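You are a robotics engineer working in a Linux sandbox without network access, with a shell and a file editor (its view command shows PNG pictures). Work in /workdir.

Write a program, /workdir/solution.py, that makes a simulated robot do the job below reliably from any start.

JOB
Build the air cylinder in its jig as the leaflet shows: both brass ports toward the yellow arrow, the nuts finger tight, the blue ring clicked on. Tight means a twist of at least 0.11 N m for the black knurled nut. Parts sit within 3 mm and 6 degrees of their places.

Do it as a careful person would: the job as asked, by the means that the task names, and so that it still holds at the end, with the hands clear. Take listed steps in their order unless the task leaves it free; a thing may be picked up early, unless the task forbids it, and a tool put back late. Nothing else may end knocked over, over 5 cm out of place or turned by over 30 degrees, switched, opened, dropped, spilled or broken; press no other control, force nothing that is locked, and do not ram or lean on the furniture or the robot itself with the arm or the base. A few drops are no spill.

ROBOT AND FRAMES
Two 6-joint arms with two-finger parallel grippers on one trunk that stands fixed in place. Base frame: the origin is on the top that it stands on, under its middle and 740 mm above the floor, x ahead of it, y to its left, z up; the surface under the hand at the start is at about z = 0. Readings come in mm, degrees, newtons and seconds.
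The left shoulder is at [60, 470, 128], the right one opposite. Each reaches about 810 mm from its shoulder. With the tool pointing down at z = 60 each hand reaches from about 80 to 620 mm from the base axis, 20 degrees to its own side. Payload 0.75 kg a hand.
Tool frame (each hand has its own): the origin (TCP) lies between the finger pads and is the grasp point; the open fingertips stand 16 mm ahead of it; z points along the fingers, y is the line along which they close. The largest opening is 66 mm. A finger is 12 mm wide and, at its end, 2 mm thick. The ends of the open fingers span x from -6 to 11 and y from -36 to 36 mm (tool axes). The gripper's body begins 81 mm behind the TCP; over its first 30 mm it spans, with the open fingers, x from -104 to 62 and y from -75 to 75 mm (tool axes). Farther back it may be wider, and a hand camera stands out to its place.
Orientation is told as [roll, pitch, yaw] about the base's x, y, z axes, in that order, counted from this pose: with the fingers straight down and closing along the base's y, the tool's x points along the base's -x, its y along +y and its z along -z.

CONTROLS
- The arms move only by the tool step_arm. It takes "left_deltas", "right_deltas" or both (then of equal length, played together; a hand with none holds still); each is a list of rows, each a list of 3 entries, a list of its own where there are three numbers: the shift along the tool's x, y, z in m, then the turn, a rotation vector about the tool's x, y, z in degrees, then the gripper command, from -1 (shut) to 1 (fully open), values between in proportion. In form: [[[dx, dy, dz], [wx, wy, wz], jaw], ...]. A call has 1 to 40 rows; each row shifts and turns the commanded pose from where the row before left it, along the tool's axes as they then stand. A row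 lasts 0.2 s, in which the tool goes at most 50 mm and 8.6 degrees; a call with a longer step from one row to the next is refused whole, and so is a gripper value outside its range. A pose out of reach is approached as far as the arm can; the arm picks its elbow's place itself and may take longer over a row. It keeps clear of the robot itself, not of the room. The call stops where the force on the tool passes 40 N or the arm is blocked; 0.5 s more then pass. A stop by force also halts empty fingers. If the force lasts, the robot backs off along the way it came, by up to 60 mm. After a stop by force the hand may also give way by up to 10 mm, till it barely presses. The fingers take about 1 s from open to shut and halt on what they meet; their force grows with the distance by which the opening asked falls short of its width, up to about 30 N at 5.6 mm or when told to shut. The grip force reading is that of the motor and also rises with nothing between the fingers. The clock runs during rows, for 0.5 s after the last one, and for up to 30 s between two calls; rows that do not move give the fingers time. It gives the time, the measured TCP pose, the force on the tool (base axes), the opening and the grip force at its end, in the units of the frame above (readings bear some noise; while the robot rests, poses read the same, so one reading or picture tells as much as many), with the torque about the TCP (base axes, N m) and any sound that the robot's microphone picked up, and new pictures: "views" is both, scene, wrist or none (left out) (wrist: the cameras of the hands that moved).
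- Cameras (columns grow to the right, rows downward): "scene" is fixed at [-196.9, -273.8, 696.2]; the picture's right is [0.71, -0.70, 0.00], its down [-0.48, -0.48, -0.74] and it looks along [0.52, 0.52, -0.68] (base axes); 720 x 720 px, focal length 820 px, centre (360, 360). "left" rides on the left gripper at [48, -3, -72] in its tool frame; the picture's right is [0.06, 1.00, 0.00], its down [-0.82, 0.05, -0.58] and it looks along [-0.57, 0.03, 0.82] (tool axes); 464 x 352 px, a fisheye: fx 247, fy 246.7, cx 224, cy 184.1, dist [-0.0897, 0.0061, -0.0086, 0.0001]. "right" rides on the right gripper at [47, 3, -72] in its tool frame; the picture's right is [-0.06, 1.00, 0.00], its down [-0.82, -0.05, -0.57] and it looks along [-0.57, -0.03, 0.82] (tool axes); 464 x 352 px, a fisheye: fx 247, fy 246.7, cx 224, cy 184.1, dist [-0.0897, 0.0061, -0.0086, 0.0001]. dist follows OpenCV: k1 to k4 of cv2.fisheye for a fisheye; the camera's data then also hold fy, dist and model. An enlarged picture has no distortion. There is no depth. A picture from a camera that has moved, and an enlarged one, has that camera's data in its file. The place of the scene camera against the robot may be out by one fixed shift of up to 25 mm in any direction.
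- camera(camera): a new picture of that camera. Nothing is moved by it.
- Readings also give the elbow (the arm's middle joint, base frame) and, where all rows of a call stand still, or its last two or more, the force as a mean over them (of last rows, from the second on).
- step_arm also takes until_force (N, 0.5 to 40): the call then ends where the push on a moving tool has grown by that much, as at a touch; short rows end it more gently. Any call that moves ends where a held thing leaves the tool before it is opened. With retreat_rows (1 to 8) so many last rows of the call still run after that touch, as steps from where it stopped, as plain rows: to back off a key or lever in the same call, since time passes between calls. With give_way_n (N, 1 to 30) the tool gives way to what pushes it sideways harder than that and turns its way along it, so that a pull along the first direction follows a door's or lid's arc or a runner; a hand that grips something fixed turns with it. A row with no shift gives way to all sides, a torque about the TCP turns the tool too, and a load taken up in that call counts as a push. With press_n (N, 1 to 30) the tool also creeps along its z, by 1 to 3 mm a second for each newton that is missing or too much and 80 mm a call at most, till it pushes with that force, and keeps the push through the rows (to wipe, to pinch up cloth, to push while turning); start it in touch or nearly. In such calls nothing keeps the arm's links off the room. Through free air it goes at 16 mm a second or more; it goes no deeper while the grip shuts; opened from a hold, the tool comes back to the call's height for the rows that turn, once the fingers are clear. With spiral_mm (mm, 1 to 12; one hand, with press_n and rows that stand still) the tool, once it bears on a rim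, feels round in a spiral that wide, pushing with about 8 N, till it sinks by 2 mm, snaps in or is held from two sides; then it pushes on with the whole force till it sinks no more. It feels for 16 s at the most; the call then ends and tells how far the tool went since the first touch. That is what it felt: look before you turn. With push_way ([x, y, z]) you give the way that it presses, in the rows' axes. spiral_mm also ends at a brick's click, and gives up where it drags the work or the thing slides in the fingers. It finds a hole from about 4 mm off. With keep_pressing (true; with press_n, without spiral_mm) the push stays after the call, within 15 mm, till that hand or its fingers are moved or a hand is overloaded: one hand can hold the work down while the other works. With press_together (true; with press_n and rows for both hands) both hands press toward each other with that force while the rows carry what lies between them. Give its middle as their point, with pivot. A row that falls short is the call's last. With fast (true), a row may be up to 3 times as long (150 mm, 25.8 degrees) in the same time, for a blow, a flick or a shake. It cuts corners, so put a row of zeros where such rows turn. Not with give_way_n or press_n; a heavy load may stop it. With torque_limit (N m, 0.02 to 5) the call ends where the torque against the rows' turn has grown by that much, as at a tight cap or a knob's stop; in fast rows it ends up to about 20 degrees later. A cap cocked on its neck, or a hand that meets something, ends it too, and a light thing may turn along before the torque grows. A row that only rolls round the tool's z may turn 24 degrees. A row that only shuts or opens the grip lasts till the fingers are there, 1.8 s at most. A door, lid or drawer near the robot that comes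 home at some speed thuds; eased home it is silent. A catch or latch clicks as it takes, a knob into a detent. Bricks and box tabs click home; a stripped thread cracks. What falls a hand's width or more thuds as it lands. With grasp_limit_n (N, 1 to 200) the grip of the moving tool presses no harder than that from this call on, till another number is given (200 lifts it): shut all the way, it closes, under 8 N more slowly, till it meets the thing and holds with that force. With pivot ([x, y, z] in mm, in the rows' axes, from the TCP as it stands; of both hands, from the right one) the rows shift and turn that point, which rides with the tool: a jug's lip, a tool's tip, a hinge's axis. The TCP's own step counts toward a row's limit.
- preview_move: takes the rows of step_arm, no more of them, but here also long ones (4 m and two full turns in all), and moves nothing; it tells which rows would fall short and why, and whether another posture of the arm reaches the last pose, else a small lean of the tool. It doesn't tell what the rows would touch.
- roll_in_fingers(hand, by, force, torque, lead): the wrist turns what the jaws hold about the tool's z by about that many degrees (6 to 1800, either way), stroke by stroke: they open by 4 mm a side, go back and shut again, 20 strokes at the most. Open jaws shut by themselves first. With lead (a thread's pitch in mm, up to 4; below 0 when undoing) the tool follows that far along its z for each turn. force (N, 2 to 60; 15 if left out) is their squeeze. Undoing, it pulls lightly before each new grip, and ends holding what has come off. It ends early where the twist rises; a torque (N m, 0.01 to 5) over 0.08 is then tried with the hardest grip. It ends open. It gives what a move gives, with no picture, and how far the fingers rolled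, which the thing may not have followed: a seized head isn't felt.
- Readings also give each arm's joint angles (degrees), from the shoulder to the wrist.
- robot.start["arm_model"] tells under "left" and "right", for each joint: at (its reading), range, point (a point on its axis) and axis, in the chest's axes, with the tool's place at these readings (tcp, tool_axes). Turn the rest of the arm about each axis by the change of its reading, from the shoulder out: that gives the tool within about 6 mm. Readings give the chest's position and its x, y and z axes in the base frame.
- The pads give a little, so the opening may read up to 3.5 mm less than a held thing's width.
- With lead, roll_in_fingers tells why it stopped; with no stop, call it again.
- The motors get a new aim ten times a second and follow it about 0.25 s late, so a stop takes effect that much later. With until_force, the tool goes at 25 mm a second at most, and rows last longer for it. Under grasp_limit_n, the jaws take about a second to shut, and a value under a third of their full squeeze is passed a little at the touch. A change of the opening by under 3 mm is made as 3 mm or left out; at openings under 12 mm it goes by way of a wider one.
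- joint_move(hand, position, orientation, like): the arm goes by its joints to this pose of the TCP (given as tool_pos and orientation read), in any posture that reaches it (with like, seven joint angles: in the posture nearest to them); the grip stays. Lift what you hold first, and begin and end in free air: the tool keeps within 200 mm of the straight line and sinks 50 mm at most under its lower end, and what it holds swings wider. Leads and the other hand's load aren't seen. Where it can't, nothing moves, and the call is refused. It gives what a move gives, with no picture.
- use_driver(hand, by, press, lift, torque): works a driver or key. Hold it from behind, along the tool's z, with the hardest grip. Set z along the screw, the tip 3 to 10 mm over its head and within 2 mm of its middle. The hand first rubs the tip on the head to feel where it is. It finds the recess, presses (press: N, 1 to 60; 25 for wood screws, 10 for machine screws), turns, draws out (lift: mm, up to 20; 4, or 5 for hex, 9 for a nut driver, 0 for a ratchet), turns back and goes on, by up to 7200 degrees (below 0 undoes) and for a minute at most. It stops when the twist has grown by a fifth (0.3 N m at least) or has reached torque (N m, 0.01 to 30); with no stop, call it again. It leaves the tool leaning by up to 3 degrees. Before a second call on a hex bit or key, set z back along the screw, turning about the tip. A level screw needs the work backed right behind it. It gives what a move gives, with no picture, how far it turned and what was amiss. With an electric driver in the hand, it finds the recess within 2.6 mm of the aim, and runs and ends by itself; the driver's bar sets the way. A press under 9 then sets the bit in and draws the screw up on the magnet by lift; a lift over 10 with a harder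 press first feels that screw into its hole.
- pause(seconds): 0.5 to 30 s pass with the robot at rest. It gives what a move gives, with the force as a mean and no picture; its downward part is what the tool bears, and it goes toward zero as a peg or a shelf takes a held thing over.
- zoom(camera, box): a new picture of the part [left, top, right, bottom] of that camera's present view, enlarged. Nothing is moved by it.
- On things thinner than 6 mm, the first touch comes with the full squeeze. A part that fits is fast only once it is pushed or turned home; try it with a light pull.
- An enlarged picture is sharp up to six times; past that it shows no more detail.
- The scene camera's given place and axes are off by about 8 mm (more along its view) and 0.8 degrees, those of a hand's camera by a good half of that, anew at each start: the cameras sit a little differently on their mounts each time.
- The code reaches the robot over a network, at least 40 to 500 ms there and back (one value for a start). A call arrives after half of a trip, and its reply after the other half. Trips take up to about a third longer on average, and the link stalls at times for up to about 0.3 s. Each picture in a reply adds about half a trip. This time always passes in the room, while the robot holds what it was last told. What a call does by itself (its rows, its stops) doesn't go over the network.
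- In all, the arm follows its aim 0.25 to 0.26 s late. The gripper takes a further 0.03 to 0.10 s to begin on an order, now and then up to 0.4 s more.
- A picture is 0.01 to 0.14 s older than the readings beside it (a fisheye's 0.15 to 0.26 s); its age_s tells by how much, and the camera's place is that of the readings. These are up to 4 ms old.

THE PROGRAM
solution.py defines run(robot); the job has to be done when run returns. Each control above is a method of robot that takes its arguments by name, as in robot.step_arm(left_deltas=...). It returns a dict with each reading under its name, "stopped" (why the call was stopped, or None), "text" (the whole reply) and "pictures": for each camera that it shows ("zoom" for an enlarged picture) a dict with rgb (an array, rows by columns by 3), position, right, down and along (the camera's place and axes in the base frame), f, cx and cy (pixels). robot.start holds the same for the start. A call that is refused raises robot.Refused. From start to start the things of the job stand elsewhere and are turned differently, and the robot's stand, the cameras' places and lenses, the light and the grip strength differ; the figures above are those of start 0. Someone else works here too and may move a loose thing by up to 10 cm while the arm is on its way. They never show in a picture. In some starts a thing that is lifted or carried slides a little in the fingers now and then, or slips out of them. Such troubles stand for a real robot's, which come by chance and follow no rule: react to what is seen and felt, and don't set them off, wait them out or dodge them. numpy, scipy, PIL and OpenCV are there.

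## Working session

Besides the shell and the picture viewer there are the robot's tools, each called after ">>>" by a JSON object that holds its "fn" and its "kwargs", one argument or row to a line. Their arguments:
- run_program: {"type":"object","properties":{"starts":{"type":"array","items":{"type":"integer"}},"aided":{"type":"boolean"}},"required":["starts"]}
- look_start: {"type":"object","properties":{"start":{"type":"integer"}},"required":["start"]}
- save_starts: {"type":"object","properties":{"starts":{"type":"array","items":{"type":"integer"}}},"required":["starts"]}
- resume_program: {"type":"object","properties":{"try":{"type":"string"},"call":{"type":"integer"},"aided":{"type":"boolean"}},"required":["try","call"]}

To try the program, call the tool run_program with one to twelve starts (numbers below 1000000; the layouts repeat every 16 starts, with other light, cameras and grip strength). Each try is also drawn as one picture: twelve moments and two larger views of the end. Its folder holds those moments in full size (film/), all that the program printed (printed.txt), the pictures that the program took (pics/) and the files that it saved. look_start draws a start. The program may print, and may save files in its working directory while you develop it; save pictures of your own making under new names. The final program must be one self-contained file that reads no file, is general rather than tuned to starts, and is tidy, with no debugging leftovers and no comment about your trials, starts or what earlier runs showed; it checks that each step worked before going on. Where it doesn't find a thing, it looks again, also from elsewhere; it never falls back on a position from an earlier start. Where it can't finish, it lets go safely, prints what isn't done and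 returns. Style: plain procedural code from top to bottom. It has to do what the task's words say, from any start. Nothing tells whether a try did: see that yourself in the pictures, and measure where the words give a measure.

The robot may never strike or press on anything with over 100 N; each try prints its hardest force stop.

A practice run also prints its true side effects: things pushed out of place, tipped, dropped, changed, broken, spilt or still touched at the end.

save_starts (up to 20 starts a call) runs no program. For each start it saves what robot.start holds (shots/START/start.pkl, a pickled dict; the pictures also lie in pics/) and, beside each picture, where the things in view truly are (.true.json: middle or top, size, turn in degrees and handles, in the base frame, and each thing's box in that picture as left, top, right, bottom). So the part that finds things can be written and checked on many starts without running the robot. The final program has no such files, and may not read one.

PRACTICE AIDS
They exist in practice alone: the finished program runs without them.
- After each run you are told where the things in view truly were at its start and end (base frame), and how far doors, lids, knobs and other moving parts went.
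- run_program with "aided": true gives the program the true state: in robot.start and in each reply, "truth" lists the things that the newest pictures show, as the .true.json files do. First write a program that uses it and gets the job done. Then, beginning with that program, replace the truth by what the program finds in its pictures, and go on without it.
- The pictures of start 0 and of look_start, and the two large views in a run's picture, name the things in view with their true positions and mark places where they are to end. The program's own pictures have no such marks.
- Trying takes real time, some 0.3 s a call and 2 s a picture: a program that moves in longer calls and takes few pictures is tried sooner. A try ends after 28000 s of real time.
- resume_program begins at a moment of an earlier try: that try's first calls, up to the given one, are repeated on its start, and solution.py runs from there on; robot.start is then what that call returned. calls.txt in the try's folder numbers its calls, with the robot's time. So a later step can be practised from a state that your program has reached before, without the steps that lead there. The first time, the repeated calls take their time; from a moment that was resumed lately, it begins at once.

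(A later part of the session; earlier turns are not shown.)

```bash
cd /workdir && cat src/c_vision.py src/d_motion.py src/dev_hooks.py
```

```text
# ---------------------------------------------------------------- pictures

def camera_pose(data):
    pose = at(*data["position"])
    pose[:3, :3] = Rotation.from_matrix(np.array([data["right"], data["down"], data["along"]]).T).as_matrix()
    return pose


def enlarge(robot, hand, left, top, right, bottom):
    """An enlarged picture of a part of a hand camera's view, with the arm's state at that time."""
    lens = ARM[hand]["lens"]
    height, width = lens["rgb"].shape[:2]
    left, top = int(np.clip(left, 0, width - 24)), int(np.clip(top, 0, height - 24))
    window = [left, top, int(np.clip(right, left + 24, width)), int(np.clip(bottom, top + 24, height))]
    data = robot.zoom(camera=hand, box=window)["pictures"]["zoom"]
    picture = {"hand": hand, "q": ARM[hand]["q"], "gap": ARM[hand]["gap"], "rgb": np.asarray(data["rgb"]),
               "f": data["f"], "centre": np.array([data["cx"], data["cy"]]) - .5}
    SHOTS.append({k: v for k, v in picture.items()} | {"t": DEV.get("t"), "flaws": ARM[hand]["flaws"], "tag": DEV.get("tag")})  #dev
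    picture["id"] = len(SHOTS) - 1  #dev
    picture["log"] = cv2.GaussianBlur(np.log(picture["rgb"].astype(np.float32) + 20), (0, 0), .7)
    return locate(picture)


def locate(picture):
    """Works out the places of a picture's camera and fingers with the present calibration."""
    tool = true_pose(picture["hand"], picture["q"])
    picture["camera"] = tool @ camera_seat(picture["hand"])
    picture["eye"] = picture["camera"][:3, 3]
    picture["tool"] = tool
    picture["fingers"] = (finger_shape(picture["gap"]), tool)
    return picture


def photograph(robot, hand, points):
    """An enlarged picture that just holds these points."""
    lens = ARM[hand]["lens"]
    local = carry(inv(tool_pose(hand) @ camera_seat(hand)), points)
    flat = (local[:, :2] / local[:, 2:].clip(1)).clip(-1.3, 1.3)
    middle, half = (flat.min(0) + flat.max(0)) / 2, max(np.ptp(flat, axis=0).max() / 2, .155)
    matrix = np.array([[lens["f"], 0, lens["cx"]], [0, lens["fy"], lens["cy"]], [0, 0, 1]])
    cross = middle + half * np.array([[[-1, 0], [0, -1], [1, 0], [0, 1]]])
    pixels = cv2.fisheye.distortPoints(cross, matrix, np.array(lens["dist"], float))[0]
    window = np.array([pixels[0, 0], pixels[1, 1], pixels[2, 0], pixels[3, 1]])
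    for _ in range(4):
        corners = np.array([[[window[i], window[j]] for i in (0, 2) for j in (1, 3)]])
        shown = cv2.fisheye.undistortPoints(corners, matrix, np.array(lens["dist"], float))[0]
        excess = np.r_[shown.min(0) - middle + half, shown.max(0) - middle - half].clip(-.3, .3)
        window -= .4 * lens["f"] * np.r_[excess[:2].clip(max=0), excess[2:].clip(min=0)] / (1 + middle @ middle)
    return enlarge(robot, hand, *window)


def around(pose, radius, foot, top):
    """Points that enclose an upright round."""
    return carry(pose, np.vstack([circle(radius, z, 8)[:, :3] for z in (foot, top)]))


def project(picture, points):
    local = (points - picture["eye"]) @ picture["camera"][:3, :3]
    return local[..., :2] / local[..., 2:].clip(1) * picture["f"] + picture["centre"]


def inside(picture, pixels, border=3):
    return ((pixels > border) & (pixels < np.array(picture["rgb"].shape[1::-1]) - 1 - border)).all(-1)


def sample(image, pixels):
    """An image's values at a table of pixels."""
    return cv2.remap(image, pixels.astype(np.float32), None, cv2.INTER_LINEAR, borderMode=cv2.BORDER_REPLICATE)


def log_colours(rgb):
    """Each pixel's brightness, and its red and blue against its green, as logarithms."""
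    red, green, blue = np.log(cv2.GaussianBlur(np.asarray(rgb, np.float32), (0, 0), 1) + 4).transpose(2, 0, 1)
    return green, red - green, blue - green


def top_tint(rgb):
    """The red and blue of the green top as this camera shows it."""
    light, red, blue = log_colours(rgb)
    likely = (red + blue < -.2) & (red < 0) & (blue < 0) & (light > 3.6)
    return np.median(red[likely]), np.median(blue[likely])


def colours(picture):
    """Masks of the top's green and of blue, yellow and dark things in a picture."""
    if "colours" not in picture:
        light, red, blue = log_colours(picture["rgb"])
        red, blue = red - ARM[picture["hand"]]["tint"][0], blue - ARM[picture["hand"]]["tint"][1]
        green = (np.abs(red + blue) < .19) & (np.abs(red - blue) < .19)
        light = light - (np.median(light[green]) if green.mean() > .1 else 4.6)
        picture["colours"] = {
            "green": green & (light > -1.3) & (light < .55),
            "bare": green & (np.abs(light) < .55),
            "blue": (blue > .3) & (blue - red > .36),
            "yellow": (red - blue > .45) & (red > .25) & (light > -.9),
            "dark": (light < -.1) & (np.abs(red - blue) < .22) & (red + blue > .15) | (light < -1.3)}
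    return picture["colours"]


def shows(picture, colour, points):
    """For each point, whether the picture has that colour there."""
    pixels = project(picture, np.asarray(points, float))
    within = inside(picture, pixels)
    index = np.where(within[..., None], pixels, 0).round().astype(int)
    return colours(picture)[colour][index[..., 1], index[..., 0]] & within


def in_view(picture, points, others=()):
    """For each point, whether it is in the picture and not behind the fingers or the other shapes."""
    seen = inside(picture, project(picture, points))
    for solid, pose in (picture["fingers"], *others):
        back = inv(pose)
        seen[seen] = ~hidden(carry(back, points[seen]), carry(back, picture["eye"]), solid)
    return seen


# ---------------------------------------------------------------- fitting shapes to pictures

def edge_normals(picture, edges):
    """Where edges fall in a picture, and which way is across them."""
    pixels = project(picture, edges[:, :3])
    along = project(picture, edges[:, :3] + .05 * edges[:, 3:]) - pixels
    return pixels, along[:, ::-1] * [1, -1] / (norm(along, axis=1)[:, None] + 1e-9)


def nearest_edges(picture, pixels, normals, reach):
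    """How far along each normal the likeliest edge of the picture lies, and how clear it is."""
    steps = np.arange(-reach - 1, reach + 1.01, .5)
    ladder = pixels[:, None] + steps[:, None] * normals[:, None]
    aside = normals[:, None, ::-1] * [1, -1]
    profile = sum(sample(picture["log"], ladder + k * aside) for k in (-1.5, 0, 1.5)) / 3
    slope = norm(profile[:, 2:] - profile[:, :-2], axis=2)
    before, peak, after, steps = slope[:, :-2], slope[:, 1:-1], slope[:, 2:], steps[2:-2]
    merit = ((peak >= before) & (peak > after) & (peak > .04)) * np.sqrt(peak) * np.exp(-1.2 * (steps / reach) ** 2)
    best = np.arange(len(pixels)), merit.argmax(1)
    fine = .25 * (before[best] - after[best]) / np.minimum(before[best] - 2 * peak[best] + after[best], -1e-9)
    return steps[best[1]] + fine.clip(-.5, .5), np.minimum(peak[best] / .15, 1) * (merit[best] > 0)


def fit(solid, pose, pictures, doubt, others=(), reach=2.5, pivot=np.eye(4)):
    """Moves a shape from pose till its edges lie on those of the pictures.

    doubt is how far the pose may be off, along and about the axes of pivot (a pose in the shape's
    frame); reach is how far an edge is sought at first. Gives the pose, the share of the edges in
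    view that were found, and the pose's covariance.
    """
    first, doubt, back = pose, np.maximum(doubt, 1e-6), inv(pivot)
    for span in np.geomspace(reach, .25, 10):
        weights = np.diag(1 / doubt ** 2)
        pull = -weights @ offset(inv(first @ pivot) @ pose @ pivot, np.eye(4))
        found = []
        for picture in pictures:
            edges = seen_edges(solid, pose, picture["eye"], (picture["fingers"], *others))
            edges = edges[inside(picture, project(picture, carry(pose, edges[:, :3])))]
            if len(edges) < 6:
                continue
            pixels, normals = edge_normals(picture, moved(pose, edges))
            scale = picture["f"] / np.median(carry(inv(picture["camera"]) @ pose, edges[:, :3])[:, 2])
            width = max(2.0, round(span * scale))
            miss, clear = nearest_edges(picture, pixels, normals, width)
            nudged = [carry(pose @ pivot @ nudge(1e-4 * unit) @ back, edges[:, :3]) for unit in np.eye(6)]
            slopes = ((project(picture, np.array(nudged)) - pixels) * normals).sum(2).T / 1e-4
            trust = clear / (1 + (miss / (.4 * width)) ** 2) / width ** 2
            weights += slopes.T @ (slopes * trust[:, None])
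            pull += slopes.T @ (trust * miss)
            found += list((clear > 0) & (np.abs(miss) < max(1, .25 * scale)))
            picture["marks"] = (pixels, (clear > 0) & (np.abs(miss) < max(1, .25 * scale)))  #dev
        pose = pose @ pivot @ nudge(np.linalg.solve(weights, pull)) @ back
    dev_marks(pictures)  #dev
    return pose, sum(found) / max(len(found), 25), inv(weights)


def doubts(level, height, tilt, yaw):
    """A pose's doubt from sizes in mm and degrees."""
    return np.array([level, level, height, tilt * DEG, tilt * DEG, yaw * DEG])


def edge_maps(picture, blur):
    """For eight directions, how much like an edge across that direction each pixel looks."""
    if ("edges", blur) not in picture:
        soft = cv2.GaussianBlur(picture["log"], (0, 0), blur)
        dx, dy = cv2.Sobel(soft, -1, 1, 0, scale=blur / 8), cv2.Sobel(soft, -1, 0, 1, scale=blur / 8)
        xx, xy, yy = (cv2.transform(product, np.ones((1, 3))) for product in (dx * dx, dx * dy, dy * dy))
        slopes = np.array([np.sqrt(np.abs(xx * c * c + 2 * xy * c * s + yy * s * s))
                           for c, s in circle(1, 0, 16)[:8, :2].astype(np.float32)])
        maps = (slopes - np.roll(slopes, 4, axis=0)) / (slopes.max(0) + .04)
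        picture["edges", blur] = np.pad(maps[:, 1:-1, 1:-1], ((0, 0), (1, 1), (1, 1))).astype(np.float16)
    return picture["edges", blur]


def likeness(solid, pose, shifts, picture, step, others=()):
    """For each shift of pose (step mm apart), how well a shape's edges match and how many are in view."""
    middle = at(*shifts.mean(0)) @ pose
    edges = seen_edges(solid, middle, picture["eye"], (picture["fingers"], *others))
    if len(edges) < 12:
        return np.zeros(len(shifts)), np.zeros(len(shifts))
    normals = edge_normals(picture, moved(middle, edges))[1]
    facing = np.floor(np.arctan2(normals[:, 1], normals[:, 0]) / np.pi * 8).astype(np.int32) % 8
    scale = picture["f"] / norm(middle[:3, 3] - picture["eye"])
    maps = edge_maps(picture, float(np.clip(round(.4 * step * scale), 1, 5)))
    local = carry(inv(picture["camera"]) @ pose, edges[:, :3]).astype(np.float32)
    aside = (shifts @ picture["camera"][:3, :3]).astype(np.float32)
    x, y, z = (aside[:, [k]] + local[:, k] for k in range(3))
    zoom, (height, width) = np.float32(picture["f"]) / z.clip(1), maps.shape[1:]
    column = (x * zoom + np.float32(picture["centre"][0] + .5)).clip(0, width - 1).astype(np.int32)
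    row = (y * zoom + np.float32(picture["centre"][1] + .5)).clip(0, height - 1).astype(np.int32)
    merits = maps.take((facing * height + row) * width + column)
    return merits.sum(1, dtype=np.float32), np.count_nonzero(merits, axis=1)


def grid(*axes):
    return np.array(np.meshgrid(*axes, indexing="ij"), float).reshape(len(axes), -1).T


def likeliest(solid, poses, shifts, picture, step, others):
    """The one of the poses, with the one of the shifts (step mm apart), that looks most like the picture."""
    total, count = np.swapaxes([likeness(solid, pose, shifts, picture, step, others) for pose in poses], 0, 1)
    merits = total / np.maximum(count, .6 * count.max() + 1)
    which, where = np.unravel_index(merits.argmax(), merits.shape)
    return at(*shifts[where]) @ poses[which]


def seek(solid, pose, picture, level, height=0.0, yaws=(0,), others=()):
    """The pose within so many mm, and turned by one of yaws (degrees), that looks most like the picture."""
    step = max(level / 8, .6)
    across = np.arange(-level, level + .01, step)
    shifts = grid(across, across, np.linspace(-height, height, 2 * int(np.ceil(height / step / 3)) + 1))
    return likeliest(solid, [pose @ turn(2, yaw * DEG) for yaw in yaws], shifts, picture, step, others)
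# ---------------------------------------------------------------- moving the arms
# Each joint sticks until its command leads it by about SLACK. Commands are therefore worked out
# joint by joint: a moving joint is led by its slack, and a brief shiver centres it.

SLACK = np.array([.27, .7, .6, .32, .27, .27]) * DEG
SHIVER = (1.2, -1.2, 1.2, -1.2, 1, -1, .6, 0)
WIDEST = 66.0


def take_readings(reply, anew=()):
    """Notes a reply's readings; the hands in anew are now commanded to where they stand."""
    DEV["t"] = reply["time"]  #dev
    DEV["reply"] = reply  #dev
    for hand in HANDS:
        arm = ARM[hand]
        arm["q"], arm["gap"] = read_joints(reply, hand), reply[hand + "_finger_gap"]
        arm["push"], arm["torque"] = reply[hand + "_contact_force"][2], reply[hand + "_torque"][2]
        if hand in anew:
            arm["command"] = forward(hand, arm["q"])


def wake(robot):
    DEV["live"] = hasattr(robot, "zoom")  #dev
    for hand in HANDS:
        lens = robot.start["pictures"][hand]
        seat = inv(read_pose(robot.start, hand)) @ camera_pose(lens)
        seat[:3, 3] = 47.5, -3 if hand == "left" else 3, -72
        ARM[hand] = {"seat": seat, "flaws": np.zeros(len(FLAW_SIZE)), "opening": WIDEST, "held": None,
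                     "bias": np.zeros(6), "lead": np.zeros(6), "aim": read_joints(robot.start, hand),
                     "lens": lens, "tint": top_tint(lens["rgb"])}
    take_readings(robot.start, HANDS)


def command(robot, hand, poses, openings=None):
    """Plays commanded poses, one a row, with an opening for each or with the present one."""
    arm, rows = ARM[hand], []
    for pose, opening in zip(poses, openings or itertools.repeat(arm["opening"])):
        step = offset(inv(arm["command"]) @ pose, np.eye(4)).round(9)
        most = 8.4 * DEG if step[:5].any() else 23.9 * DEG
        parts = int(max(norm(step[:3]) / 48, norm(step[3:]) / most)) + 1
        for k in range(parts):
            shift = nudge(step * k / parts)[:3, :3].T @ step[:3] / parts
            rows.append([(shift / 1000).tolist(), (step[3:] / parts / DEG).tolist(), 2 * opening / WIDEST - 1])
        arm["command"], arm["opening"] = pose, opening
    for first in range(0, len(rows), 40):
        reply = robot.step_arm(**{hand + "_deltas": rows[first:first + 40]})
        take_readings(reply, [hand] if reply["stopped"] else [])
        dev_call(hand, reply, {})  #dev
        if reply["stopped"]:
            arm["lead"], arm["aim"] = np.zeros(6), arm["q"]
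            raise Trouble(f"the {hand} hand was {reply['stopped']}")
        if arm["held"] and arm["gap"] < arm["held"]["gap"] - 6.5:
            raise Trouble(f"the {arm['held']['kind']} has left the fingers")


def way_to(hand, goal, pace, first=None):
    """Joint angles on the straight way to a true pose, pace mm or a like turn apart."""
    first, last = ARM[hand]["q"] if first is None else first, joints_for(hand, goal)
    if last is None:
        raise Trouble(f"the {hand} hand cannot reach that far")
    start, end = true_pose(hand, first)[:3, 3], goal[:3, 3]
    spin = (last - first)[5] - (last - first)[0]
    count = int(max(norm(end - start) / pace, np.abs(np.r_[last - first, spin]).max() / (8 * DEG))) + 1
    joints = []
    for share in np.arange(1, count) / count:
        plain = first + share * (last - first)
        pose = true_pose(hand, plain)
        pose[:3, 3] = start + share * (end - start)
        q = joints_for(hand, pose)
        joints.append(plain if q is None else q)
    return joints + [last]


def follow(robot, hand, joints, shiver=True):
    """Leads the arm through a list of joint angles."""
    arm, poses = ARM[hand], []
    last, lead = arm["q"], arm["lead"]
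    for q in joints:
        lead = (lead + (q - last) / (.25 * DEG)).clip(-1, 1)
        poses.append(forward(hand, q + arm["bias"] + lead * SLACK))
        last = q
    if shiver:
        poses += [forward(hand, last + arm["bias"] + k * SLACK) for k in SHIVER]
    arm["lead"], arm["aim"] = lead * (not shiver), last
    command(robot, hand, poses)


def glide(robot, hand, goal, pace=8.0):
    """Moves the tool straight to a true pose."""
    follow(robot, hand, way_to(hand, goal, pace))


def settle(robot, hand, goal, level, height=1.5, tip=(0, 0, 16), tries=7):
    """Corrects the command till the point tip of the tool is that near its goal."""
    arm, wanted = ARM[hand], joints_for(hand, goal)
    if wanted is None:
        raise Trouble(f"the {hand} hand cannot reach that far")
    for attempt in range(tries):
        miss = carry(tool_pose(hand), tip) - carry(goal, tip)
        lean = norm(offset(tool_pose(hand), goal)[3:])
        ease = 1 + .1 * attempt
        if norm(miss[:2]) < level * ease and abs(miss[2]) < height * ease and lean < DEG:
            break
        gain = 0 if arm["lead"].any() else .9 if attempt < 2 else .55
        arm["bias"] = (arm["bias"] + gain * (arm["aim"] - arm["q"])).clip(-4 * DEG, 4 * DEG)
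        arm["lead"], arm["aim"] = np.zeros(6), wanted
        command(robot, hand, [forward(hand, wanted + arm["bias"] + k * SLACK) for k in SHIVER])
    dev_print("   settle", hand, attempt, (carry(tool_pose(hand), tip) - carry(goal, tip)).round(2), round(lean / DEG, 2))  #dev


def relax(robot, hand):
    """Takes the push off whatever the hand bears on."""
    arm = ARM[hand]
    arm["lead"], arm["aim"] = np.zeros(6), arm["q"]
    command(robot, hand, [forward(hand, arm["q"] + arm["bias"])])


def set_jaws(robot, hand, opening):
    command(robot, hand, [ARM[hand]["command"]] * 2, [opening] * 2)
SHOTS, DEV = [], {}
np.set_printoptions(suppress=True, linewidth=200)
def dev_print(*a):
    line = f"[{DEV.get('t',0):.0f}] " + " ".join(str(x) for x in a)
    if DEV.get("live"): open("log.txt", "a").write(line + "\n")
    elif not DEV.get("quiet"): print(line)
def dev_marks(pictures):
    for p in pictures:
        if "marks" in p and "id" in p and p["id"] < len(SHOTS): SHOTS[p["id"]].setdefault("marks", []).append(p.pop("marks"))
def dev_call(hand, reply, options):
    if reply["stopped"] or options:
        extra = [l for l in reply["text"].split("\n") if not l.startswith(("left_", "right_", "chest", "time"))]
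        dev_print("   call", hand, options, "F", reply[hand + "_contact_force"], "gap", reply[hand + "_finger_gap"], tool_pose(hand)[:3, 3].round(1), " | ".join(extra))
def dev_save(extra=None):
    shots = [dict(s, rgb=cv2.imencode(".png", s["rgb"])[1]) for s in SHOTS]
    pickle.dump(dict(shots=shots, arm=ARM, world=globals().get("WORLD"), dev={k: v for k, v in DEV.items() if k != "reply"}, extra=extra), open("log.pkl", "wb"))
class Counted:
    def __init__(self, robot): self.robot, self.start, self.Refused = robot, robot.start, robot.Refused
    def __getattr__(self, name):
        f = getattr(self.robot, name)
        def call(**k):
            DEV["calls"] = DEV.get("calls", 0) + 1
            r = f(**k)
            if "truth" in r: DEV["truth"] = r["truth"]
            return r
        return call
def dev_snap(name):
    pickle.dump((ARM, WORLD, SIGHTS, DEV.get("calls")), open(f"snap_{name}.pkl", "wb")); dev_print("SNAP", name, "call", DEV.get("calls"))
def dev_resume(path):
    arm, world, sights, calls = pickle.load(open(path, "rb")); ARM.update(arm); WORLD.update(world); SIGHTS[:] = sights; DEV.update(live=True, calls=calls)
TRUE_NAME = {"end cap": "tie-rod end cap", "barrel": "cylinder barrel", "piston": "piston", "front cap": "front cap", "nut": "black knurled nut", "ring": "blue wiper ring"}
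def dev_truth(kind, pose):
    ts = [t for t in DEV.get("truth", []) if t["name"] == TRUE_NAME[kind]]
    t = min(ts, key=lambda t: norm(np.array(t["centre"][:2]) - pose[:2, 3]), default=None)
    return t and (*map(int, t["centre"]), int(t.get("yaw", 0)), t.get("tilt"))
def dev_all(robot):
    if "truth" not in robot.start: return
    r = robot.camera(camera="scene")
    dev_print("   TRUTH", [(t["name"].split()[-1], *map(int, t["centre"]), int(t.get("yaw") or 0), t.get("tilt")) for t in r["truth"] if t["name"] in TRUE_NAME.values()])
def dev_trouble(robot, trouble):
    dev_print("TROUBLE", DEV.get("tag"), "|", trouble, "| call", DEV.get("calls"))
    dev_all(robot)
def dev_end(robot):
    dev_print("END", [p["kind"] for p in WORLD["parts"] if not p["done"]], "cpu", round(time.process_time()))
    dev_all(robot)
    dev_save(dict(ids=DEV.get("ids"), sights=SIGHTS, start=robot.start))
```

```bash
cd /workdir && cat src/e_calibrate.py src/f_room.py
```

```text
# ---------------------------------------------------------------- calibrating the arms on the jig

TABLE_X, TABLE_Y = np.arange(15, 630, 3), np.arange(-345, 540, 3)
TABLE = grid(TABLE_X, TABLE_Y, [0])

# The jig's pose, the parts, the x of the leaflet's foot for each y, and each spot's distance from clutter.
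WORLD = {"jig": None, "parts": [], "leaflet": np.full(len(TABLE_Y), 420.0),
         "clutter": np.full((len(TABLE_X), len(TABLE_Y)), 100.0)}
SIGHTS = []     # hand, joints, whether the jig or the fingers were seen, their pose in the camera, weights


def note_sight(picture, fixed, pose, spread):
    play = doubts(.35, .35, .12, .12) if fixed else doubts(.1, .3, .2, .2)
    trust = np.linalg.cholesky(inv(spread + np.diag(play ** 2))).T
    SIGHTS.append((picture["hand"], picture["q"], fixed, inv(picture["camera"]) @ pose, trust))


def sight_miss(sight, flaws, jig):
    hand, q, fixed, seen, trust = sight
    expected = inv(true_pose(hand, q, flaws)) @ at(*jig[:2], 0, jig[2]) if fixed else np.eye(4)
    return trust @ offset(inv(camera_seat(hand, flaws) @ seen) @ expected, np.eye(4))


def calibrate():
    """Finds the flaws of both arms and the jig's place that explain all sights best."""
    size = len(FLAW_SIZE)
    values = np.r_[ARM["left"]["flaws"], ARM["right"]["flaws"], WORLD["jig"][:2, 3], yaw_of(WORLD["jig"])]
    prior = 1 / np.r_[FLAW_SIZE, FLAW_SIZE, 1e4, 1e4, 1e2] ** 2
    for _ in range(3):
        weights, pull = np.diag(prior), -prior * values
        DEV["calib"] = []  #dev
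        for sight in SIGHTS:
            index = np.r_[np.arange(size) + size * HANDS.index(sight[0]), -3, -2, -1]
            miss = sight_miss(sight, *np.split(values[index], [size]))
            slopes = np.array([sight_miss(sight, *np.split(values[index] + 1e-6 * unit, [size])) - miss
                               for unit in np.eye(size + 3)]).T / 1e-6
            trust = 1 / np.sqrt(1 + miss @ miss / 50)
            weights[np.ix_(index, index)] += trust * slopes.T @ slopes
            pull[index] -= trust * slopes.T @ miss
            DEV["calib"].append(miss)  #dev
        values = values + np.linalg.solve(weights, pull)
    ARM["left"]["flaws"], ARM["right"]["flaws"] = values[:size], values[size:-3]
    WORLD["jig"] = at(*values[-3:-1], 0, values[-1])


def sight_jig(picture, guess, doubt):
    """Measures the jig in a picture, up to doubt mm from guess; gives its pose, or None."""
    jig = SHAPES["jig"]
    pose = seek(jig, guess, picture, doubt, doubt / 2, np.array([-1, 0, 1]) * doubt / 8)
    pose = seek(jig, pose, picture, 5, 6, (-2, 0, 2))
    pose, share, spread = fit(jig, pose, [picture], doubts(20, 20, 6, 6), reach=5)
    pose, share, spread = fit(jig, pose, [picture], doubts(20, 20, 6, 6), reach=2)
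    arrow = shows(picture, "yellow", carry(pose, [[-50, 0, PLATE_TOP], [50, 0, PLATE_TOP]]))
    dev_print("   jig", picture["hand"], picture["id"], round(share, 2), arrow, offset(pose, guess)[:3].round(1), (offset(pose, guess)[3:] / DEG).round(1))  #dev
    if share < .6 or arrow[1] or np.sqrt(np.diag(spread)[3:]).max() > .6 * DEG:
        return None
    note_sight(picture, True, pose, spread)
    return pose


def blue_plates(picture):
    """Rough poses of the blue plates with a yellow arrow that a picture shows."""
    points = TABLE + [0, 0, PLATE_TOP]
    blue = shows(picture, "blue", points).reshape(len(TABLE_X), -1)
    cover = cv2.blur(blue.astype(np.float32), (39, 39)).ravel()
    yellow = points[shows(picture, "yellow", points)]
    poses = []
    while cover.max() > .4:
        middle = points[cover.argmax()]
        cover[norm(points - middle, axis=1) < 120] = 0
        arrow = yellow[np.abs(norm(yellow - middle, axis=1) - 50) < 18]
        if len(arrow) > 5:
            away = middle - np.median(arrow, axis=0)
            poses.append(at(*middle[:2], 0, np.arctan2(away[1], away[0])))
    return poses


def jig_picture(robot, hand, pose, margin):
    return photograph(robot, hand, carry(pose, [[*((PLATE + margin) * corner), PLATE_TOP] for corner in CORNERS]))


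def find_jig(robot, hand, picture):
    for guess in blue_plates(picture):
        close = jig_picture(robot, hand, guess, 20)
        guess = seek(SHAPES["jig"], guess, close, 20, 0, range(-18, 19, 6))
        pose = sight_jig(close, guess, 15)
        if pose is not None:
            WORLD["jig"] = at(*pose[:2, 3], 0, yaw_of(pose))
            return calibrate()


def measure_jig(robot, hand):
    """Adds a sight of the jig from where the hand stands."""
    known = sum(sight[0] == hand for sight in SIGHTS)
    doubt = 40 if known == 0 else 20 if known < 4 else 8
    if sight_jig(jig_picture(robot, hand, WORLD["jig"], .7 * doubt), WORLD["jig"], doubt) is not None:
        calibrate()


def measure_fingers(robot, hand, gap):
    """Adds a sight of the hand's own fingers."""
    set_jaws(robot, hand, gap)
    tool = tool_pose(hand)
    picture = photograph(robot, hand, carry(tool, grid([-10, 14], [-gap / 2 - 12, gap / 2 + 12], [-10, 18])))
    fingers = dict(picture["fingers"][0], blocks=[])
    picture["fingers"] = (fingers, tool)
    pose = seek(fingers, tool, picture, 5, 10)
    pose, share, spread = fit(fingers, pose, [picture], doubts(5, 5, .5, .5), reach=1.5)
    dev_print("   fingers", hand, round(share, 2), offset(inv(tool) @ pose, np.eye(4))[:3].round(1))  #dev
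    if share > .6:
        note_sight(picture, False, pose, spread)
        calibrate()
# ---------------------------------------------------------------- keeping clear

ROOM = {"blocks": [], "rounds": [(0, 0, 0, 52, 0, 115), (-5, 0, 0, 30, 0, 2000)]
        + [(*SHOULDER[hand][:2], 0, radius, 0, top) for hand in HANDS for radius, top in ((114, 22), (76, 190))]}
LEAFLET_LEAN, LEAFLET_TOP, CLUTTER_TOP = .33, 275, 24
PARK = {"left": at(280, 430, 240, -np.pi / 2) @ DOWN, "right": at(260, -400, 240, np.pi / 2) @ DOWN}


def finger_points(gap):
    """Points on the fingers, in the tool frame."""
    points = []
    for up in np.r_[0:40:4, 40:95:8]:
        flare = min(up, 63)
        across = np.linspace(-1 - .35 * flare, 10 + .25 * flare, 4 + flare // 8)
        points += [[x, side * (gap / 2 + y), 16 - up] for x in across for side in (1, -1)
                   for y in (.09 * up, min(1.8 + .47 * up, 28))]
    return np.array(points)


BODY = np.vstack([grid(np.linspace(-26, 26, 6), np.linspace(-76, 76, 16), [-78]),
                  grid(np.linspace(32, 62, 4), [-10, 0, 10], [-66]),
                  grid(np.linspace(-112, -35, 8), np.linspace(-24, 24, 5), [-96, -140])])


def distance(points, solid):
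    """How far the points stay from a shape, taken to reach down to the top; all in the shape's frame."""
    gaps = [np.maximum(np.hypot(points[:, 0] - x, points[:, 1] - y) - radius, points[:, 2] - top).min()
            for x, y, _, radius, _, top in solid["rounds"]]
    for planes in solid["blocks"]:
        planes = planes[planes[:, 2] > -.9]
        gaps.append((points @ planes[:, :3].T + planes[:, 3]).max(1).min())
    return min(gaps)


def standing(but=None):
    """The jig and the parts that no hand holds, as (shape, pose) pairs."""
    return [(SHAPES["jig"], WORLD["jig"])] + [(SHAPES[part["kind"]], part["pose"]) for part in WORLD["parts"]
                                              if part is not but and part["state"] in ("loose", "fitted")]


def clearance(points, things):
    """How far the points stay from the room, the leaflet, low clutter and the (shape, pose) pairs."""
    gaps = [distance(points, ROOM)]
    beyond = np.interp(points[:, 1], TABLE_Y, WORLD["leaflet"]) + LEAFLET_LEAN * points[:, 2] - points[:, 0]
    gaps.append(np.maximum(beyond, points[:, 2] - LEAFLET_TOP).min())
    low = points[points[:, 2] < CLUTTER_TOP + 20]
    if len(low):
        cells = ((low[:, :2] - TABLE[0, :2]) / 3).round().clip(0, [len(TABLE_X) - 1, len(TABLE_Y) - 1]).astype(int)
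        gaps.append(np.maximum(WORLD["clutter"][cells[:, 0], cells[:, 1]], low[:, 2] - CLUTTER_TOP).min())
    middle, size = points[:, :2].mean(0), np.ptp(points[:, :2], axis=0).max()
    for solid, pose in things:
        if norm(pose[:2, 3] - middle) < size + 140:
            gaps.append(distance(carry(inv(pose), points), solid))
    return min(gaps)


def hand_points(hand):
    """Points on a gripper and on what it holds, in the tool frame."""
    points = [finger_points(ARM[hand]["gap"]), BODY]
    if ARM[hand]["held"]:
        part = ARM[hand]["held"]
        points.append(carry(part["in hand"], SHAPES[part["kind"]]["edges"][:, :3]))
    return np.vstack(points)


def highest(hand, pose, height):
    """The joints for pose, raised as near to that height as the arm gets."""
    for lift in np.arange(max(height - pose[2, 3], 0), -10, -10).clip(0):
        q = joints_for(hand, raised(pose, lift))
        if q is not None:
            return q


def travel(robot, hand, goal, pace=40.0, margin=22.0):
    """Goes up, across and down to a true pose, high enough to clear all that is known.

    An empty hand also stays above the tallest loose part, which may have been moved.
    """
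    level = [true_pose(hand, q) for q in [ARM[hand]["q"]] + way_to(hand, goal, pace)]
    points, things = hand_points(hand), standing() if WORLD["jig"] is not None else []
    lowest = min(level[0][2, 3], goal[2, 3])
    if not ARM[hand]["held"]:
        lowest = max([lowest] + [TALL[part["kind"]] + 35 for part in WORLD["parts"] if part["state"] != "fitted"])
    routes = []
    for height in np.arange(lowest, lowest + 260, 15):
        joints = [q for q in (highest(hand, pose, height) for pose in level) if q is not None]
        room = min(clearance(carry(true_pose(hand, q), points), things) for q in joints)
        routes.append((min(room, margin) - height / 100, room, joints))
        if room >= margin:
            break
    _, room, joints = max(routes, key=lambda route: route[0])
    dev_print("   travel", hand, goal[:3, 3].round(), "top", true_pose(hand, joints[len(joints) // 2])[2, 3].round(), "room", round(room, 1))  #dev
    if room < 0:
        raise Trouble(f"the {hand} hand has no free way")
    first, last = true_pose(hand, joints[0]), true_pose(hand, joints[-1])
    up = way_to(hand, first, pace / 2) if first[2, 3] > level[0][2, 3] + 3 else []
    down = way_to(hand, goal, pace / 2, joints[-1]) if last[2, 3] > goal[2, 3] + 3 else []
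    follow(robot, hand, up + up[-1:] + joints[1:] + joints[-1:] + down)


def park(robot, hand):
    if norm(tool_pose(hand)[:3, 3] - PARK[hand][:3, 3]) > 40:
        travel(robot, hand, PARK[hand])


def make_way(robot, hand):
    """Takes the other hand out of the way."""
    park(robot, HANDS[1 - HANDS.index(hand)])


def unbend(robot, hand):
    """Leads an arm away from the straight elbow, where straight moves may turn it inside out."""
    outward = ARM[hand]["q"][0]
    for reach in (380, 300, 230):
        if ARM[hand]["q"][2] < 35 * DEG:
            pose = at(*SHOULDER[hand][:2], 250, outward) @ at(reach, yaw=-outward) @ DOWN
            like = np.insert(inverse(hand, pose) * MIRROR[hand] / DEG, 2, 0)
            take_readings(robot.joint_move(hand=hand, position=pose[:3, 3].tolist(), orientation=[0, 0, 0],
                                           like=like.tolist()))
            ARM[hand].update(command=pose, aim=ARM[hand]["q"])


def vantage(hand, target, distance, roll=0.0, lean=0.0, bearing=0.0):
    """A tool pose that looks at a point, leaning outward as far as the reach calls for.

    roll and bearing (degrees) count from the direction in which the arm stretches; lean (degrees)
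    tips the tool toward that bearing.
    """
    outward = np.arctan2(*(target - SHOULDER[hand])[1::-1])
    for more in (0, 10, 20, 30, 40, -10, -20):
        pose = (at(*target, outward) @ turn(1, -more * DEG) @ turn(2, bearing * DEG) @ turn(1, -lean * DEG)
                @ turn(2, (roll - bearing) * DEG) @ DOWN @ at(15, 0, -distance))
        if joints_for(hand, pose) is not None and pose[2, 3] > 170 and clearance(carry(pose, BODY), []) > 25:
            return pose
```

```bash
cd /workdir && cat src/g_survey.py src/h_plan.py
```

```text
# ---------------------------------------------------------------- finding the things

ROWS = {"left": (120, 280, 440), "right": (-40, -200)}
COLUMNS, TILE = (120, 300, 480), 105
KINDS = ("end cap", "barrel", "piston", "front cap", "ring", "nut")
FACE = {"end cap": (12, 29), "barrel": (21.7, 64), "piston": (14, 17), "front cap": (21, 29),
        "nut": (5.7, 16), "ring": (11, 9)}      # radius and height of a circle on each part's upper face
PORT_HEIGHT = {"end cap": 14, "front cap": 17}
SURE = .55                                      # the share of a part's edges that must be found


def look_down_at(robot, hand, x, y):
    """Brings the camera over a spot of the top; gives False where it cannot get there."""
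    side = -1 if hand == "left" else 1
    outward = np.arctan2(y - SHOULDER[hand][1], x - SHOULDER[hand][0])
    pose = vantage(hand, np.array([x, y + 20 * side, 0.0]), 250, wrap(side * np.pi / 2 - outward) / DEG)
    if pose is not None:
        make_way(robot, hand)
        travel(robot, hand, pose)
    return pose is not None


def wide_picture(robot, hand):
    return enlarge(robot, hand, 110, 0, 340, 230)


def strip_pictures(robot, hand, xs, y):
    """Pictures of the top round these spots, and a wide one."""
    tiles = [grid([x - TILE, x + TILE], [y - TILE, y + TILE], [0]) for x in xs]
    return [photograph(robot, hand, tile) for tile in tiles] + [wide_picture(robot, hand)]


def learn_arm(robot, hand):
    """Calibrates an arm by looking at the jig from several sides, and at its own fingers."""
    for view in ((0, 0, 0), (110, 0, 0), (-110, 0, 0), (-40, 22, -80), (0, 22, 0), (40, 22, 80)):
        pose = vantage(hand, WORLD["jig"][:3, 3], 215, *view)
        if pose is not None:
            travel(robot, hand, pose)
            measure_jig(robot, hand)
    if sum(sight[0] == hand for sight in SIGHTS) < 3:
        raise Trouble(f"the {hand} camera cannot make out the jig")
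    for gap in (20, WIDEST):
        measure_fingers(robot, hand, gap)


def first_look(robot):
    """Finds the jig, calibrates both arms and gives pictures of the whole top."""
    for hand in HANDS:
        unbend(robot, hand)
    for x, y in ((260, 170), (300, 50), (200, 120), (300, 320)):
        if WORLD["jig"] is None and look_down_at(robot, "left", x, y):
            find_jig(robot, "left", wide_picture(robot, "left"))
    if WORLD["jig"] is None:
        raise Trouble("the jig is nowhere to be seen")
    pictures = []
    for hand in HANDS:
        make_way(robot, hand)
        learn_arm(robot, hand)
        for y in ROWS[hand]:
            if look_down_at(robot, hand, COLUMNS[1], y):
                if abs(y - WORLD["jig"][1, 3]) > 100:
                    measure_jig(robot, hand)
                pictures += strip_pictures(robot, hand, COLUMNS, y)
    return [locate(picture) for picture in pictures]


def second_look(robot):
    """Pictures of the whole top from between the places of the first look."""
    pictures = []
    for hand in reversed(HANDS):
        for y in np.add(ROWS[hand], -80):
            if look_down_at(robot, hand, COLUMNS[1] - 40, y):
                pictures += strip_pictures(robot, hand, COLUMNS, y)
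    return pictures


def map_leaflet(pictures):
    """Notes for each y where the green top ends at the leaflet's foot."""
    green = np.any([shows(picture, "green", TABLE) & in_view(picture, TABLE) for picture in pictures], axis=0)
    green = cv2.morphologyEx(green.reshape(len(TABLE_X), -1).astype(np.uint8), cv2.MORPH_OPEN, np.ones((5, 5)))
    ends = np.maximum((green * TABLE_X[:, None]).max(0), 380).astype(np.float32)[None]
    ends = cv2.morphologyEx(ends, cv2.MORPH_CLOSE, np.ones((1, 41)))
    WORLD["leaflet"] = cv2.erode(ends, np.ones((1, 5)))[0]


def open_top():
    """For each spot of the top, whether a part could stand there."""
    beside = np.abs(carry(inv(WORLD["jig"]), TABLE)[:, :2]) - PLATE
    free = (beside.max(1) > 3) & (TABLE[:, 0] < np.interp(TABLE[:, 1], TABLE_Y, WORLD["leaflet"]))
    for x, y, _, radius, _, _ in ROOM["rounds"]:
        free &= np.hypot(TABLE[:, 0] - x, TABLE[:, 1] - y) > radius - 15
    return free


def map_clutter(pictures):
    """Notes how far each spot is from the low things that are neither the jig nor a part."""
    things = standing()
    seen = np.array([in_view(picture, TABLE, things) for picture in pictures])
    green = np.array([shows(picture, "green", TABLE) for picture in pictures])
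    clutter = seen.any(0) & ~(seen & green).any(0) & open_top()
    for solid, pose in things[1:]:
        clutter &= norm(TABLE - pose[:3, 3], axis=1) > np.abs(solid["edges"][:, :2]).max() * 1.3 + 4
    clutter = cv2.morphologyEx(clutter.reshape(len(TABLE_X), -1).astype(np.uint8), cv2.MORPH_OPEN, np.ones((7, 7)))
    WORLD["clutter"] = 3 * cv2.distanceTransform(1 - clutter, cv2.DIST_L2, 5) - 2


def has_colour(kind, pose, picture, others):
    """Whether the part's upper face has its colour in the picture."""
    radius, height = FACE[kind]
    points = carry(pose, circle(radius, height, 24)[:, :3])
    points = points[in_view(picture, points, [(SHAPES[kind], pose), *others])]
    if len(points) < 6:
        return False
    share = {colour: shows(picture, colour, points).mean() for colour in colours(picture)}
    if kind == "ring":
        return share["blue"] > .5
    if kind == "nut":
        return share["dark"] > .6
    return share["bare"] + share["blue"] + share["yellow"] < .5


def measure(kind, guess, picture, level, height, others):
    """A standing part's pose in a picture, within so many mm of guess, and how well it fits (0 to 1)."""
    solid, square = SHAPES[kind], kind.endswith("cap")
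    pose = seek(solid, guess, picture, level, height, (-8, -4, 0, 4, 8) if square else (0,), others)
    pose, share, _ = fit(solid, pose, [picture], doubts(4, 1.5 + height / 2, .3, 6 * square), others, reach=2)
    return pose, share * has_colour(kind, pose, picture, others)


def clearest(kind, pose, pictures, others):
    """The pictures that show most of a part standing at pose, best first."""
    def worth(picture):
        edges = seen_edges(SHAPES[kind], pose, picture["eye"], (picture["fingers"], *others))
        count = inside(picture, project(picture, carry(pose, edges[:, :3]))).sum()
        return count * (picture["f"] / norm(pose[:3, 3] - picture["eye"])) ** .3
    return sorted((picture for picture in pictures if worth(picture) > 20), key=worth, reverse=True)


def hunt(kind, pictures, free):
    """The poses at which the pictures show such a part on the free spots, the surest first."""
    solid, others = SHAPES[kind], standing()
    for other, pose in others[1:]:
        free = free & (norm(TABLE - pose[:3, 3], axis=1) > other["edges"][:, 0].max() + solid["edges"][:, 0].max() - 4)
    spots = TABLE[free]
    tops = spots + [0, 0, FACE[kind][1]]
    seen = np.array([in_view(picture, tops, others) for picture in pictures])
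    bare = np.array([shows(picture, "bare", tops) for picture in pictures]) & seen
    likely = seen.sum(0) > bare.sum(0) * (0 if kind == "ring" else 2)
    if kind == "ring":
        blue = np.any([shows(picture, "blue", tops) for picture in pictures], axis=0)
        likely &= norm(spots[:, None] - spots[blue][::3], axis=2).min(1, initial=99) < 12
    spots, seen = spots[likely], seen[:, likely]
    yaws = np.arange(0, 90, 10) * DEG if kind.endswith("cap") else [0]
    total, count = np.zeros((2, len(yaws), len(spots)))
    blocks = (spots // 60) @ [100, 1, 0]
    for block, (k, yaw) in itertools.product(np.unique(blocks), enumerate(yaws)):
        here = blocks == block
        for picture, views in zip(pictures, seen):
            if views[here].any():
                merit, number = likeness(solid, turn(2, yaw), spots[here], picture, 3, others)
                total[k, here] += merit * views[here]
                count[k, here] += number * views[here]
    merits = total / (count + 30)
    found = []
    for _ in range(8 if kind == "nut" else 3):
        if not merits.size or merits.max() < .1:
            break
        k, index = np.unravel_index(merits.argmax(), merits.shape)
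        guess = at(*spots[index], yaws[k])
        views = clearest(kind, guess, pictures, others)[:2]
        tries = [measure(kind, guess, picture, 4, 0, others) for picture in views]
        pose, share = max(tries, key=lambda result: result[1], default=(guess, 0))
        dev_print("   hunt", kind, spots[index][:2], "merit", merits.max().round(2), "share", np.round([t[1] for t in tries], 2))  #dev
        if share > SURE and merits.max() > .18:
            found.append((share + merits.max(), at(*pose[:2, 3], 0, yaw_of(pose))))
        merits[:, norm(spots - spots[index], axis=1) < 15] = 0
    return [pose for _, pose in sorted(found, key=lambda result: -result[0])]


def find_port(part, pictures):
    """Turns a cap's frame so that its brass port is toward -x, if the pictures show the port."""
    patch = grid([-29.5, -31], np.arange(-6, 6.1, 1.5), PORT_HEIGHT[part["kind"]] + np.arange(-6, 6.1, 1.5))
    others, counts = standing(), []
    for k in range(4):
        points = carry(part["pose"] @ turn(2, k * np.pi / 2), patch)
        counts.append(max((shows(picture, "yellow", points) & in_view(picture, points, others)).sum()
                          for picture in pictures))
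    dev_print("   port", part["kind"], np.array(counts))  #dev
    if max(counts) >= 10 + 3 * sorted(counts)[-2]:
        part.update(pose=part["pose"] @ turn(2, np.argmax(counts) * np.pi / 2), port=True)


def lost_parts():
    return [part for part in WORLD["parts"] if part["state"] == "lost"]


def find_parts(pictures, free):
    """Gives a pose to the lost parts that the pictures show on the free spots."""
    found = []
    for kind in KINDS:
        missing = [part for part in lost_parts() if part["kind"] == kind]
        for part, pose in zip(missing, hunt(kind, pictures, free) if missing and pictures else []):
            part.update(pose=pose, state="loose", port=not kind.endswith("cap"))
            found.append(part)
    for part in found:
        if not part["port"]:
            find_port(part, pictures)
    dev_print("found", [(p["kind"], *p["pose"][:2, 3].astype(int).tolist(), p["port"]) for p in found], "lost", [p["kind"] for p in lost_parts()])  #dev


def survey(robot):
    """Finds the jig, the parts and what else stands on the top."""
    pictures = first_look(robot)
    DEV["ids"] = [p["id"] for p in pictures]  #dev
    WORLD["work"] = raised(WORLD["jig"], PLATE_TOP)
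    map_leaflet(pictures)
    find_parts(pictures, open_top())
    if lost_parts():
        more = second_look(robot)
        find_parts(more, open_top())
        pictures += more
    map_clutter(pictures)


def nearer_hand(pose):
    return "left" if pose[1, 3] > 0 else "right"


def search(robot, part):
    """Looks for a lost part, first round its last place and then all over the top."""
    DEV["tag"] = "search " + part["kind"]  #dev
    if part["pose"] is not None:
        hand, (x, y), pictures = nearer_hand(part["pose"]), part["pose"][:2, 3], []
        for row in (y - 65, y + 65):
            if look_down_at(robot, hand, np.clip(x, 170, 380), row):
                pictures += strip_pictures(robot, hand, (x - 65, x + 65), row)
        find_parts(pictures, open_top() & (norm(TABLE[:, :2] - [x, y], axis=1) < 170))
    if part["state"] == "lost":
        find_parts(second_look(robot), open_top())
    if part["state"] == "lost":
        raise Trouble(f"the {part['kind']} is nowhere to be seen")


def part_picture(robot, hand, kind, pose, margin=8):
    return photograph(robot, hand, around(pose, WIDE[kind] + margin, 0, min(TALL[kind], 90)))


def seek_port(robot, part):
    """Looks at a cap from one side after another till its port shows."""
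    hand = nearer_hand(part["pose"])
    for corner in CORNERS:
        x, y, _ = carry(part["pose"], [*np.multiply(corner, 80), 0])
        if not part["port"] and look_down_at(robot, hand, np.clip(x, 130, 420), y):
            find_port(part, [part_picture(robot, hand, part["kind"], part["pose"])])
    if not part["port"]:
        part["state"] = "lost"
        raise Trouble(f"the port of the {part['kind']} does not show")
# ---------------------------------------------------------------- choosing hands and grasps

# For each part: where the fingers take it (how far aside of its axis, and how high), its width
# there, the opening to come with, and the directions (degrees) from which it can be taken.
GRASPS = {"end cap": (ROD_OUT, 62, 50, 66, (0, 90, 180, 270)), "barrel": (0, 54, 46, 62, (0,)),
          "piston": (0, 92, 16, 36, (0,)), "front cap": (0, 16, 58, 66, (0, 180)),
          "nut": (0, 9, 16, 28, (0,)), "ring": (0, 7.5, 26, 38, (0,))}
PAD = at(2.5, 0, 9)     # where the fingers hold, in the tool frame
LEANS = (0, 10, -10, 20, -20, 30, -30)
EASY = 42               # the comfort of a way with ample room and reach at both ends


def holds(kind, leans):
    """The poses of the tool in a part's frame at which it can hold the part, with their costs, cheapest first."""
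    aside, height, _, _, bearings = GRASPS[kind]
    shifts = ((0, 0), (3, 0), (3, 3)) if kind in ("nut", "ring") else ((0, 0),)
    found = []
    for lean, bearing, side, (x, z) in itertools.product(leans, bearings, (1, -1) if aside else (1,), shifts):
        hold = turn(2, bearing * DEG) @ at(-side * aside, 0, height) @ turn(1, lean * DEG) @ DOWN @ inv(PAD @ at(x))
        hold = raised(hold, z + max(0, 1.5 - carry(hold, [[-1, 0, 16], [10, 0, 16]])[:, 2].min()))
        if distance(carry(hold, BODY), SHAPES[kind]) > 8:
            found.append((hold, .2 * abs(lean) + .5 * (bearing != 0) + 2 * (side < 0) + x + z))
    return sorted(found, key=lambda item: item[1])


def turns(kind, pose):
    """The poses that are all the same for a part at pose."""
    return [pose] if kind.endswith("cap") else [pose @ turn(2, k * 15 * DEG) for k in range(24)]


def comfort(hand, tool, lift, swing, points, things):
    """How good a pose is for working at, for rising by lift and rolling by swing; None if it will not do."""
    joints = [joints_for(hand, pose) for pose in (tool, raised(tool, lift))]
    if any(q is None for q in joints):
        return None
    spare = min(np.r_[q - JOINT_LOW, JOINT_HIGH - q, JOINT_HIGH[5] - abs(q[5]) - swing].min() for q in joints) / DEG
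    bend = min(q[2] for q in joints) / DEG
    if spare < 4 or bend < 33:
        return None
    room = clearance(carry(tool, points), things)
    return None if room < .3 else 6 * np.log(min(room, 12)) + min(bend, 55) / 8 - abs(joints[0][5]) / 2


def best_of(hand, hold, poses, rise, swing, points, things):
    """The comfort and the pose of the best of a part's poses; rise is the height its foot must reach."""
    scores = [(comfort(hand, pose @ hold, rise - pose[2, 3], swing, points, things), pose) for pose in poses]
    return max((score for score in scores if score[0] is not None), key=lambda score: score[0], default=None)


def hover_lift(kind, hold):
    """How far a hand must rise from its hold for the fingertips to be well over the part."""
    return TALL[kind] + 14 - carry(hold, [4, 0, 16])[2]


def plan(part, start, goals, rise, leans=LEANS, swing=0.0):
    """The best way to take a part from start to one of the goal poses, or None.

    Gives the hand, the tool's pose in the part's frame and the part's poses at both ends.
    """
    kind, things, ways = part["kind"], standing(part), []
    width, opening = GRASPS[kind][2:4]
    taking, leaving = (np.vstack([finger_points(gap), BODY]) for gap in (opening, min(width + 8, WIDEST)))
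    for (hold, cost), hand in itertools.product(holds(kind, leans), HANDS):
        if ways and max(way[0] for way in ways) > EASY - cost:
            break
        first = best_of(hand, hold, turns(kind, start), start[2, 3] + hover_lift(kind, hold), 0, taking, things)
        last = first and best_of(hand, hold, goals, rise, swing, leaving, things)
        if last:
            ways.append((first[0] + last[0] - cost, hand, hold, first[1], last[1]))
    return max(ways, key=lambda way: way[0])[1:] if ways else None


def free_spots(part, near):
    """Roomy spots of the top for setting a part down, the handiest first."""
    spots = grid(np.arange(110, 420, 30), np.arange(-150, 400, 30), [5])
    things, rim = standing(part), circle(WIDE[part["kind"]], 0, 8)[:, :3]
    room = np.array([clearance(spot + rim, things) for spot in spots])
    cost = norm(spots[:, :2] - near[:2, 3], axis=1) / 12 - room.clip(max=55)
    return [at(*spots[k, :2]) for k in np.argsort(cost) if room[k] > 12]


def plan_relay(part, *task):
    """A way to a spot of the top from which the part can be taken on as plan would for this task."""
    kind = part["kind"]
    for spot in free_spots(part, WORLD["jig"])[:20]:
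        for yaw in (0, 90, 45, 135, 180, 270) if kind.endswith("cap") else (0,):
            pose = spot @ turn(2, yaw * DEG)
            way = plan(part, pose, *task) and plan(part, part["pose"], turns(kind, pose), 25)
            if way:
                return way
    raise Trouble(f"no hand can get at the {kind}")
```

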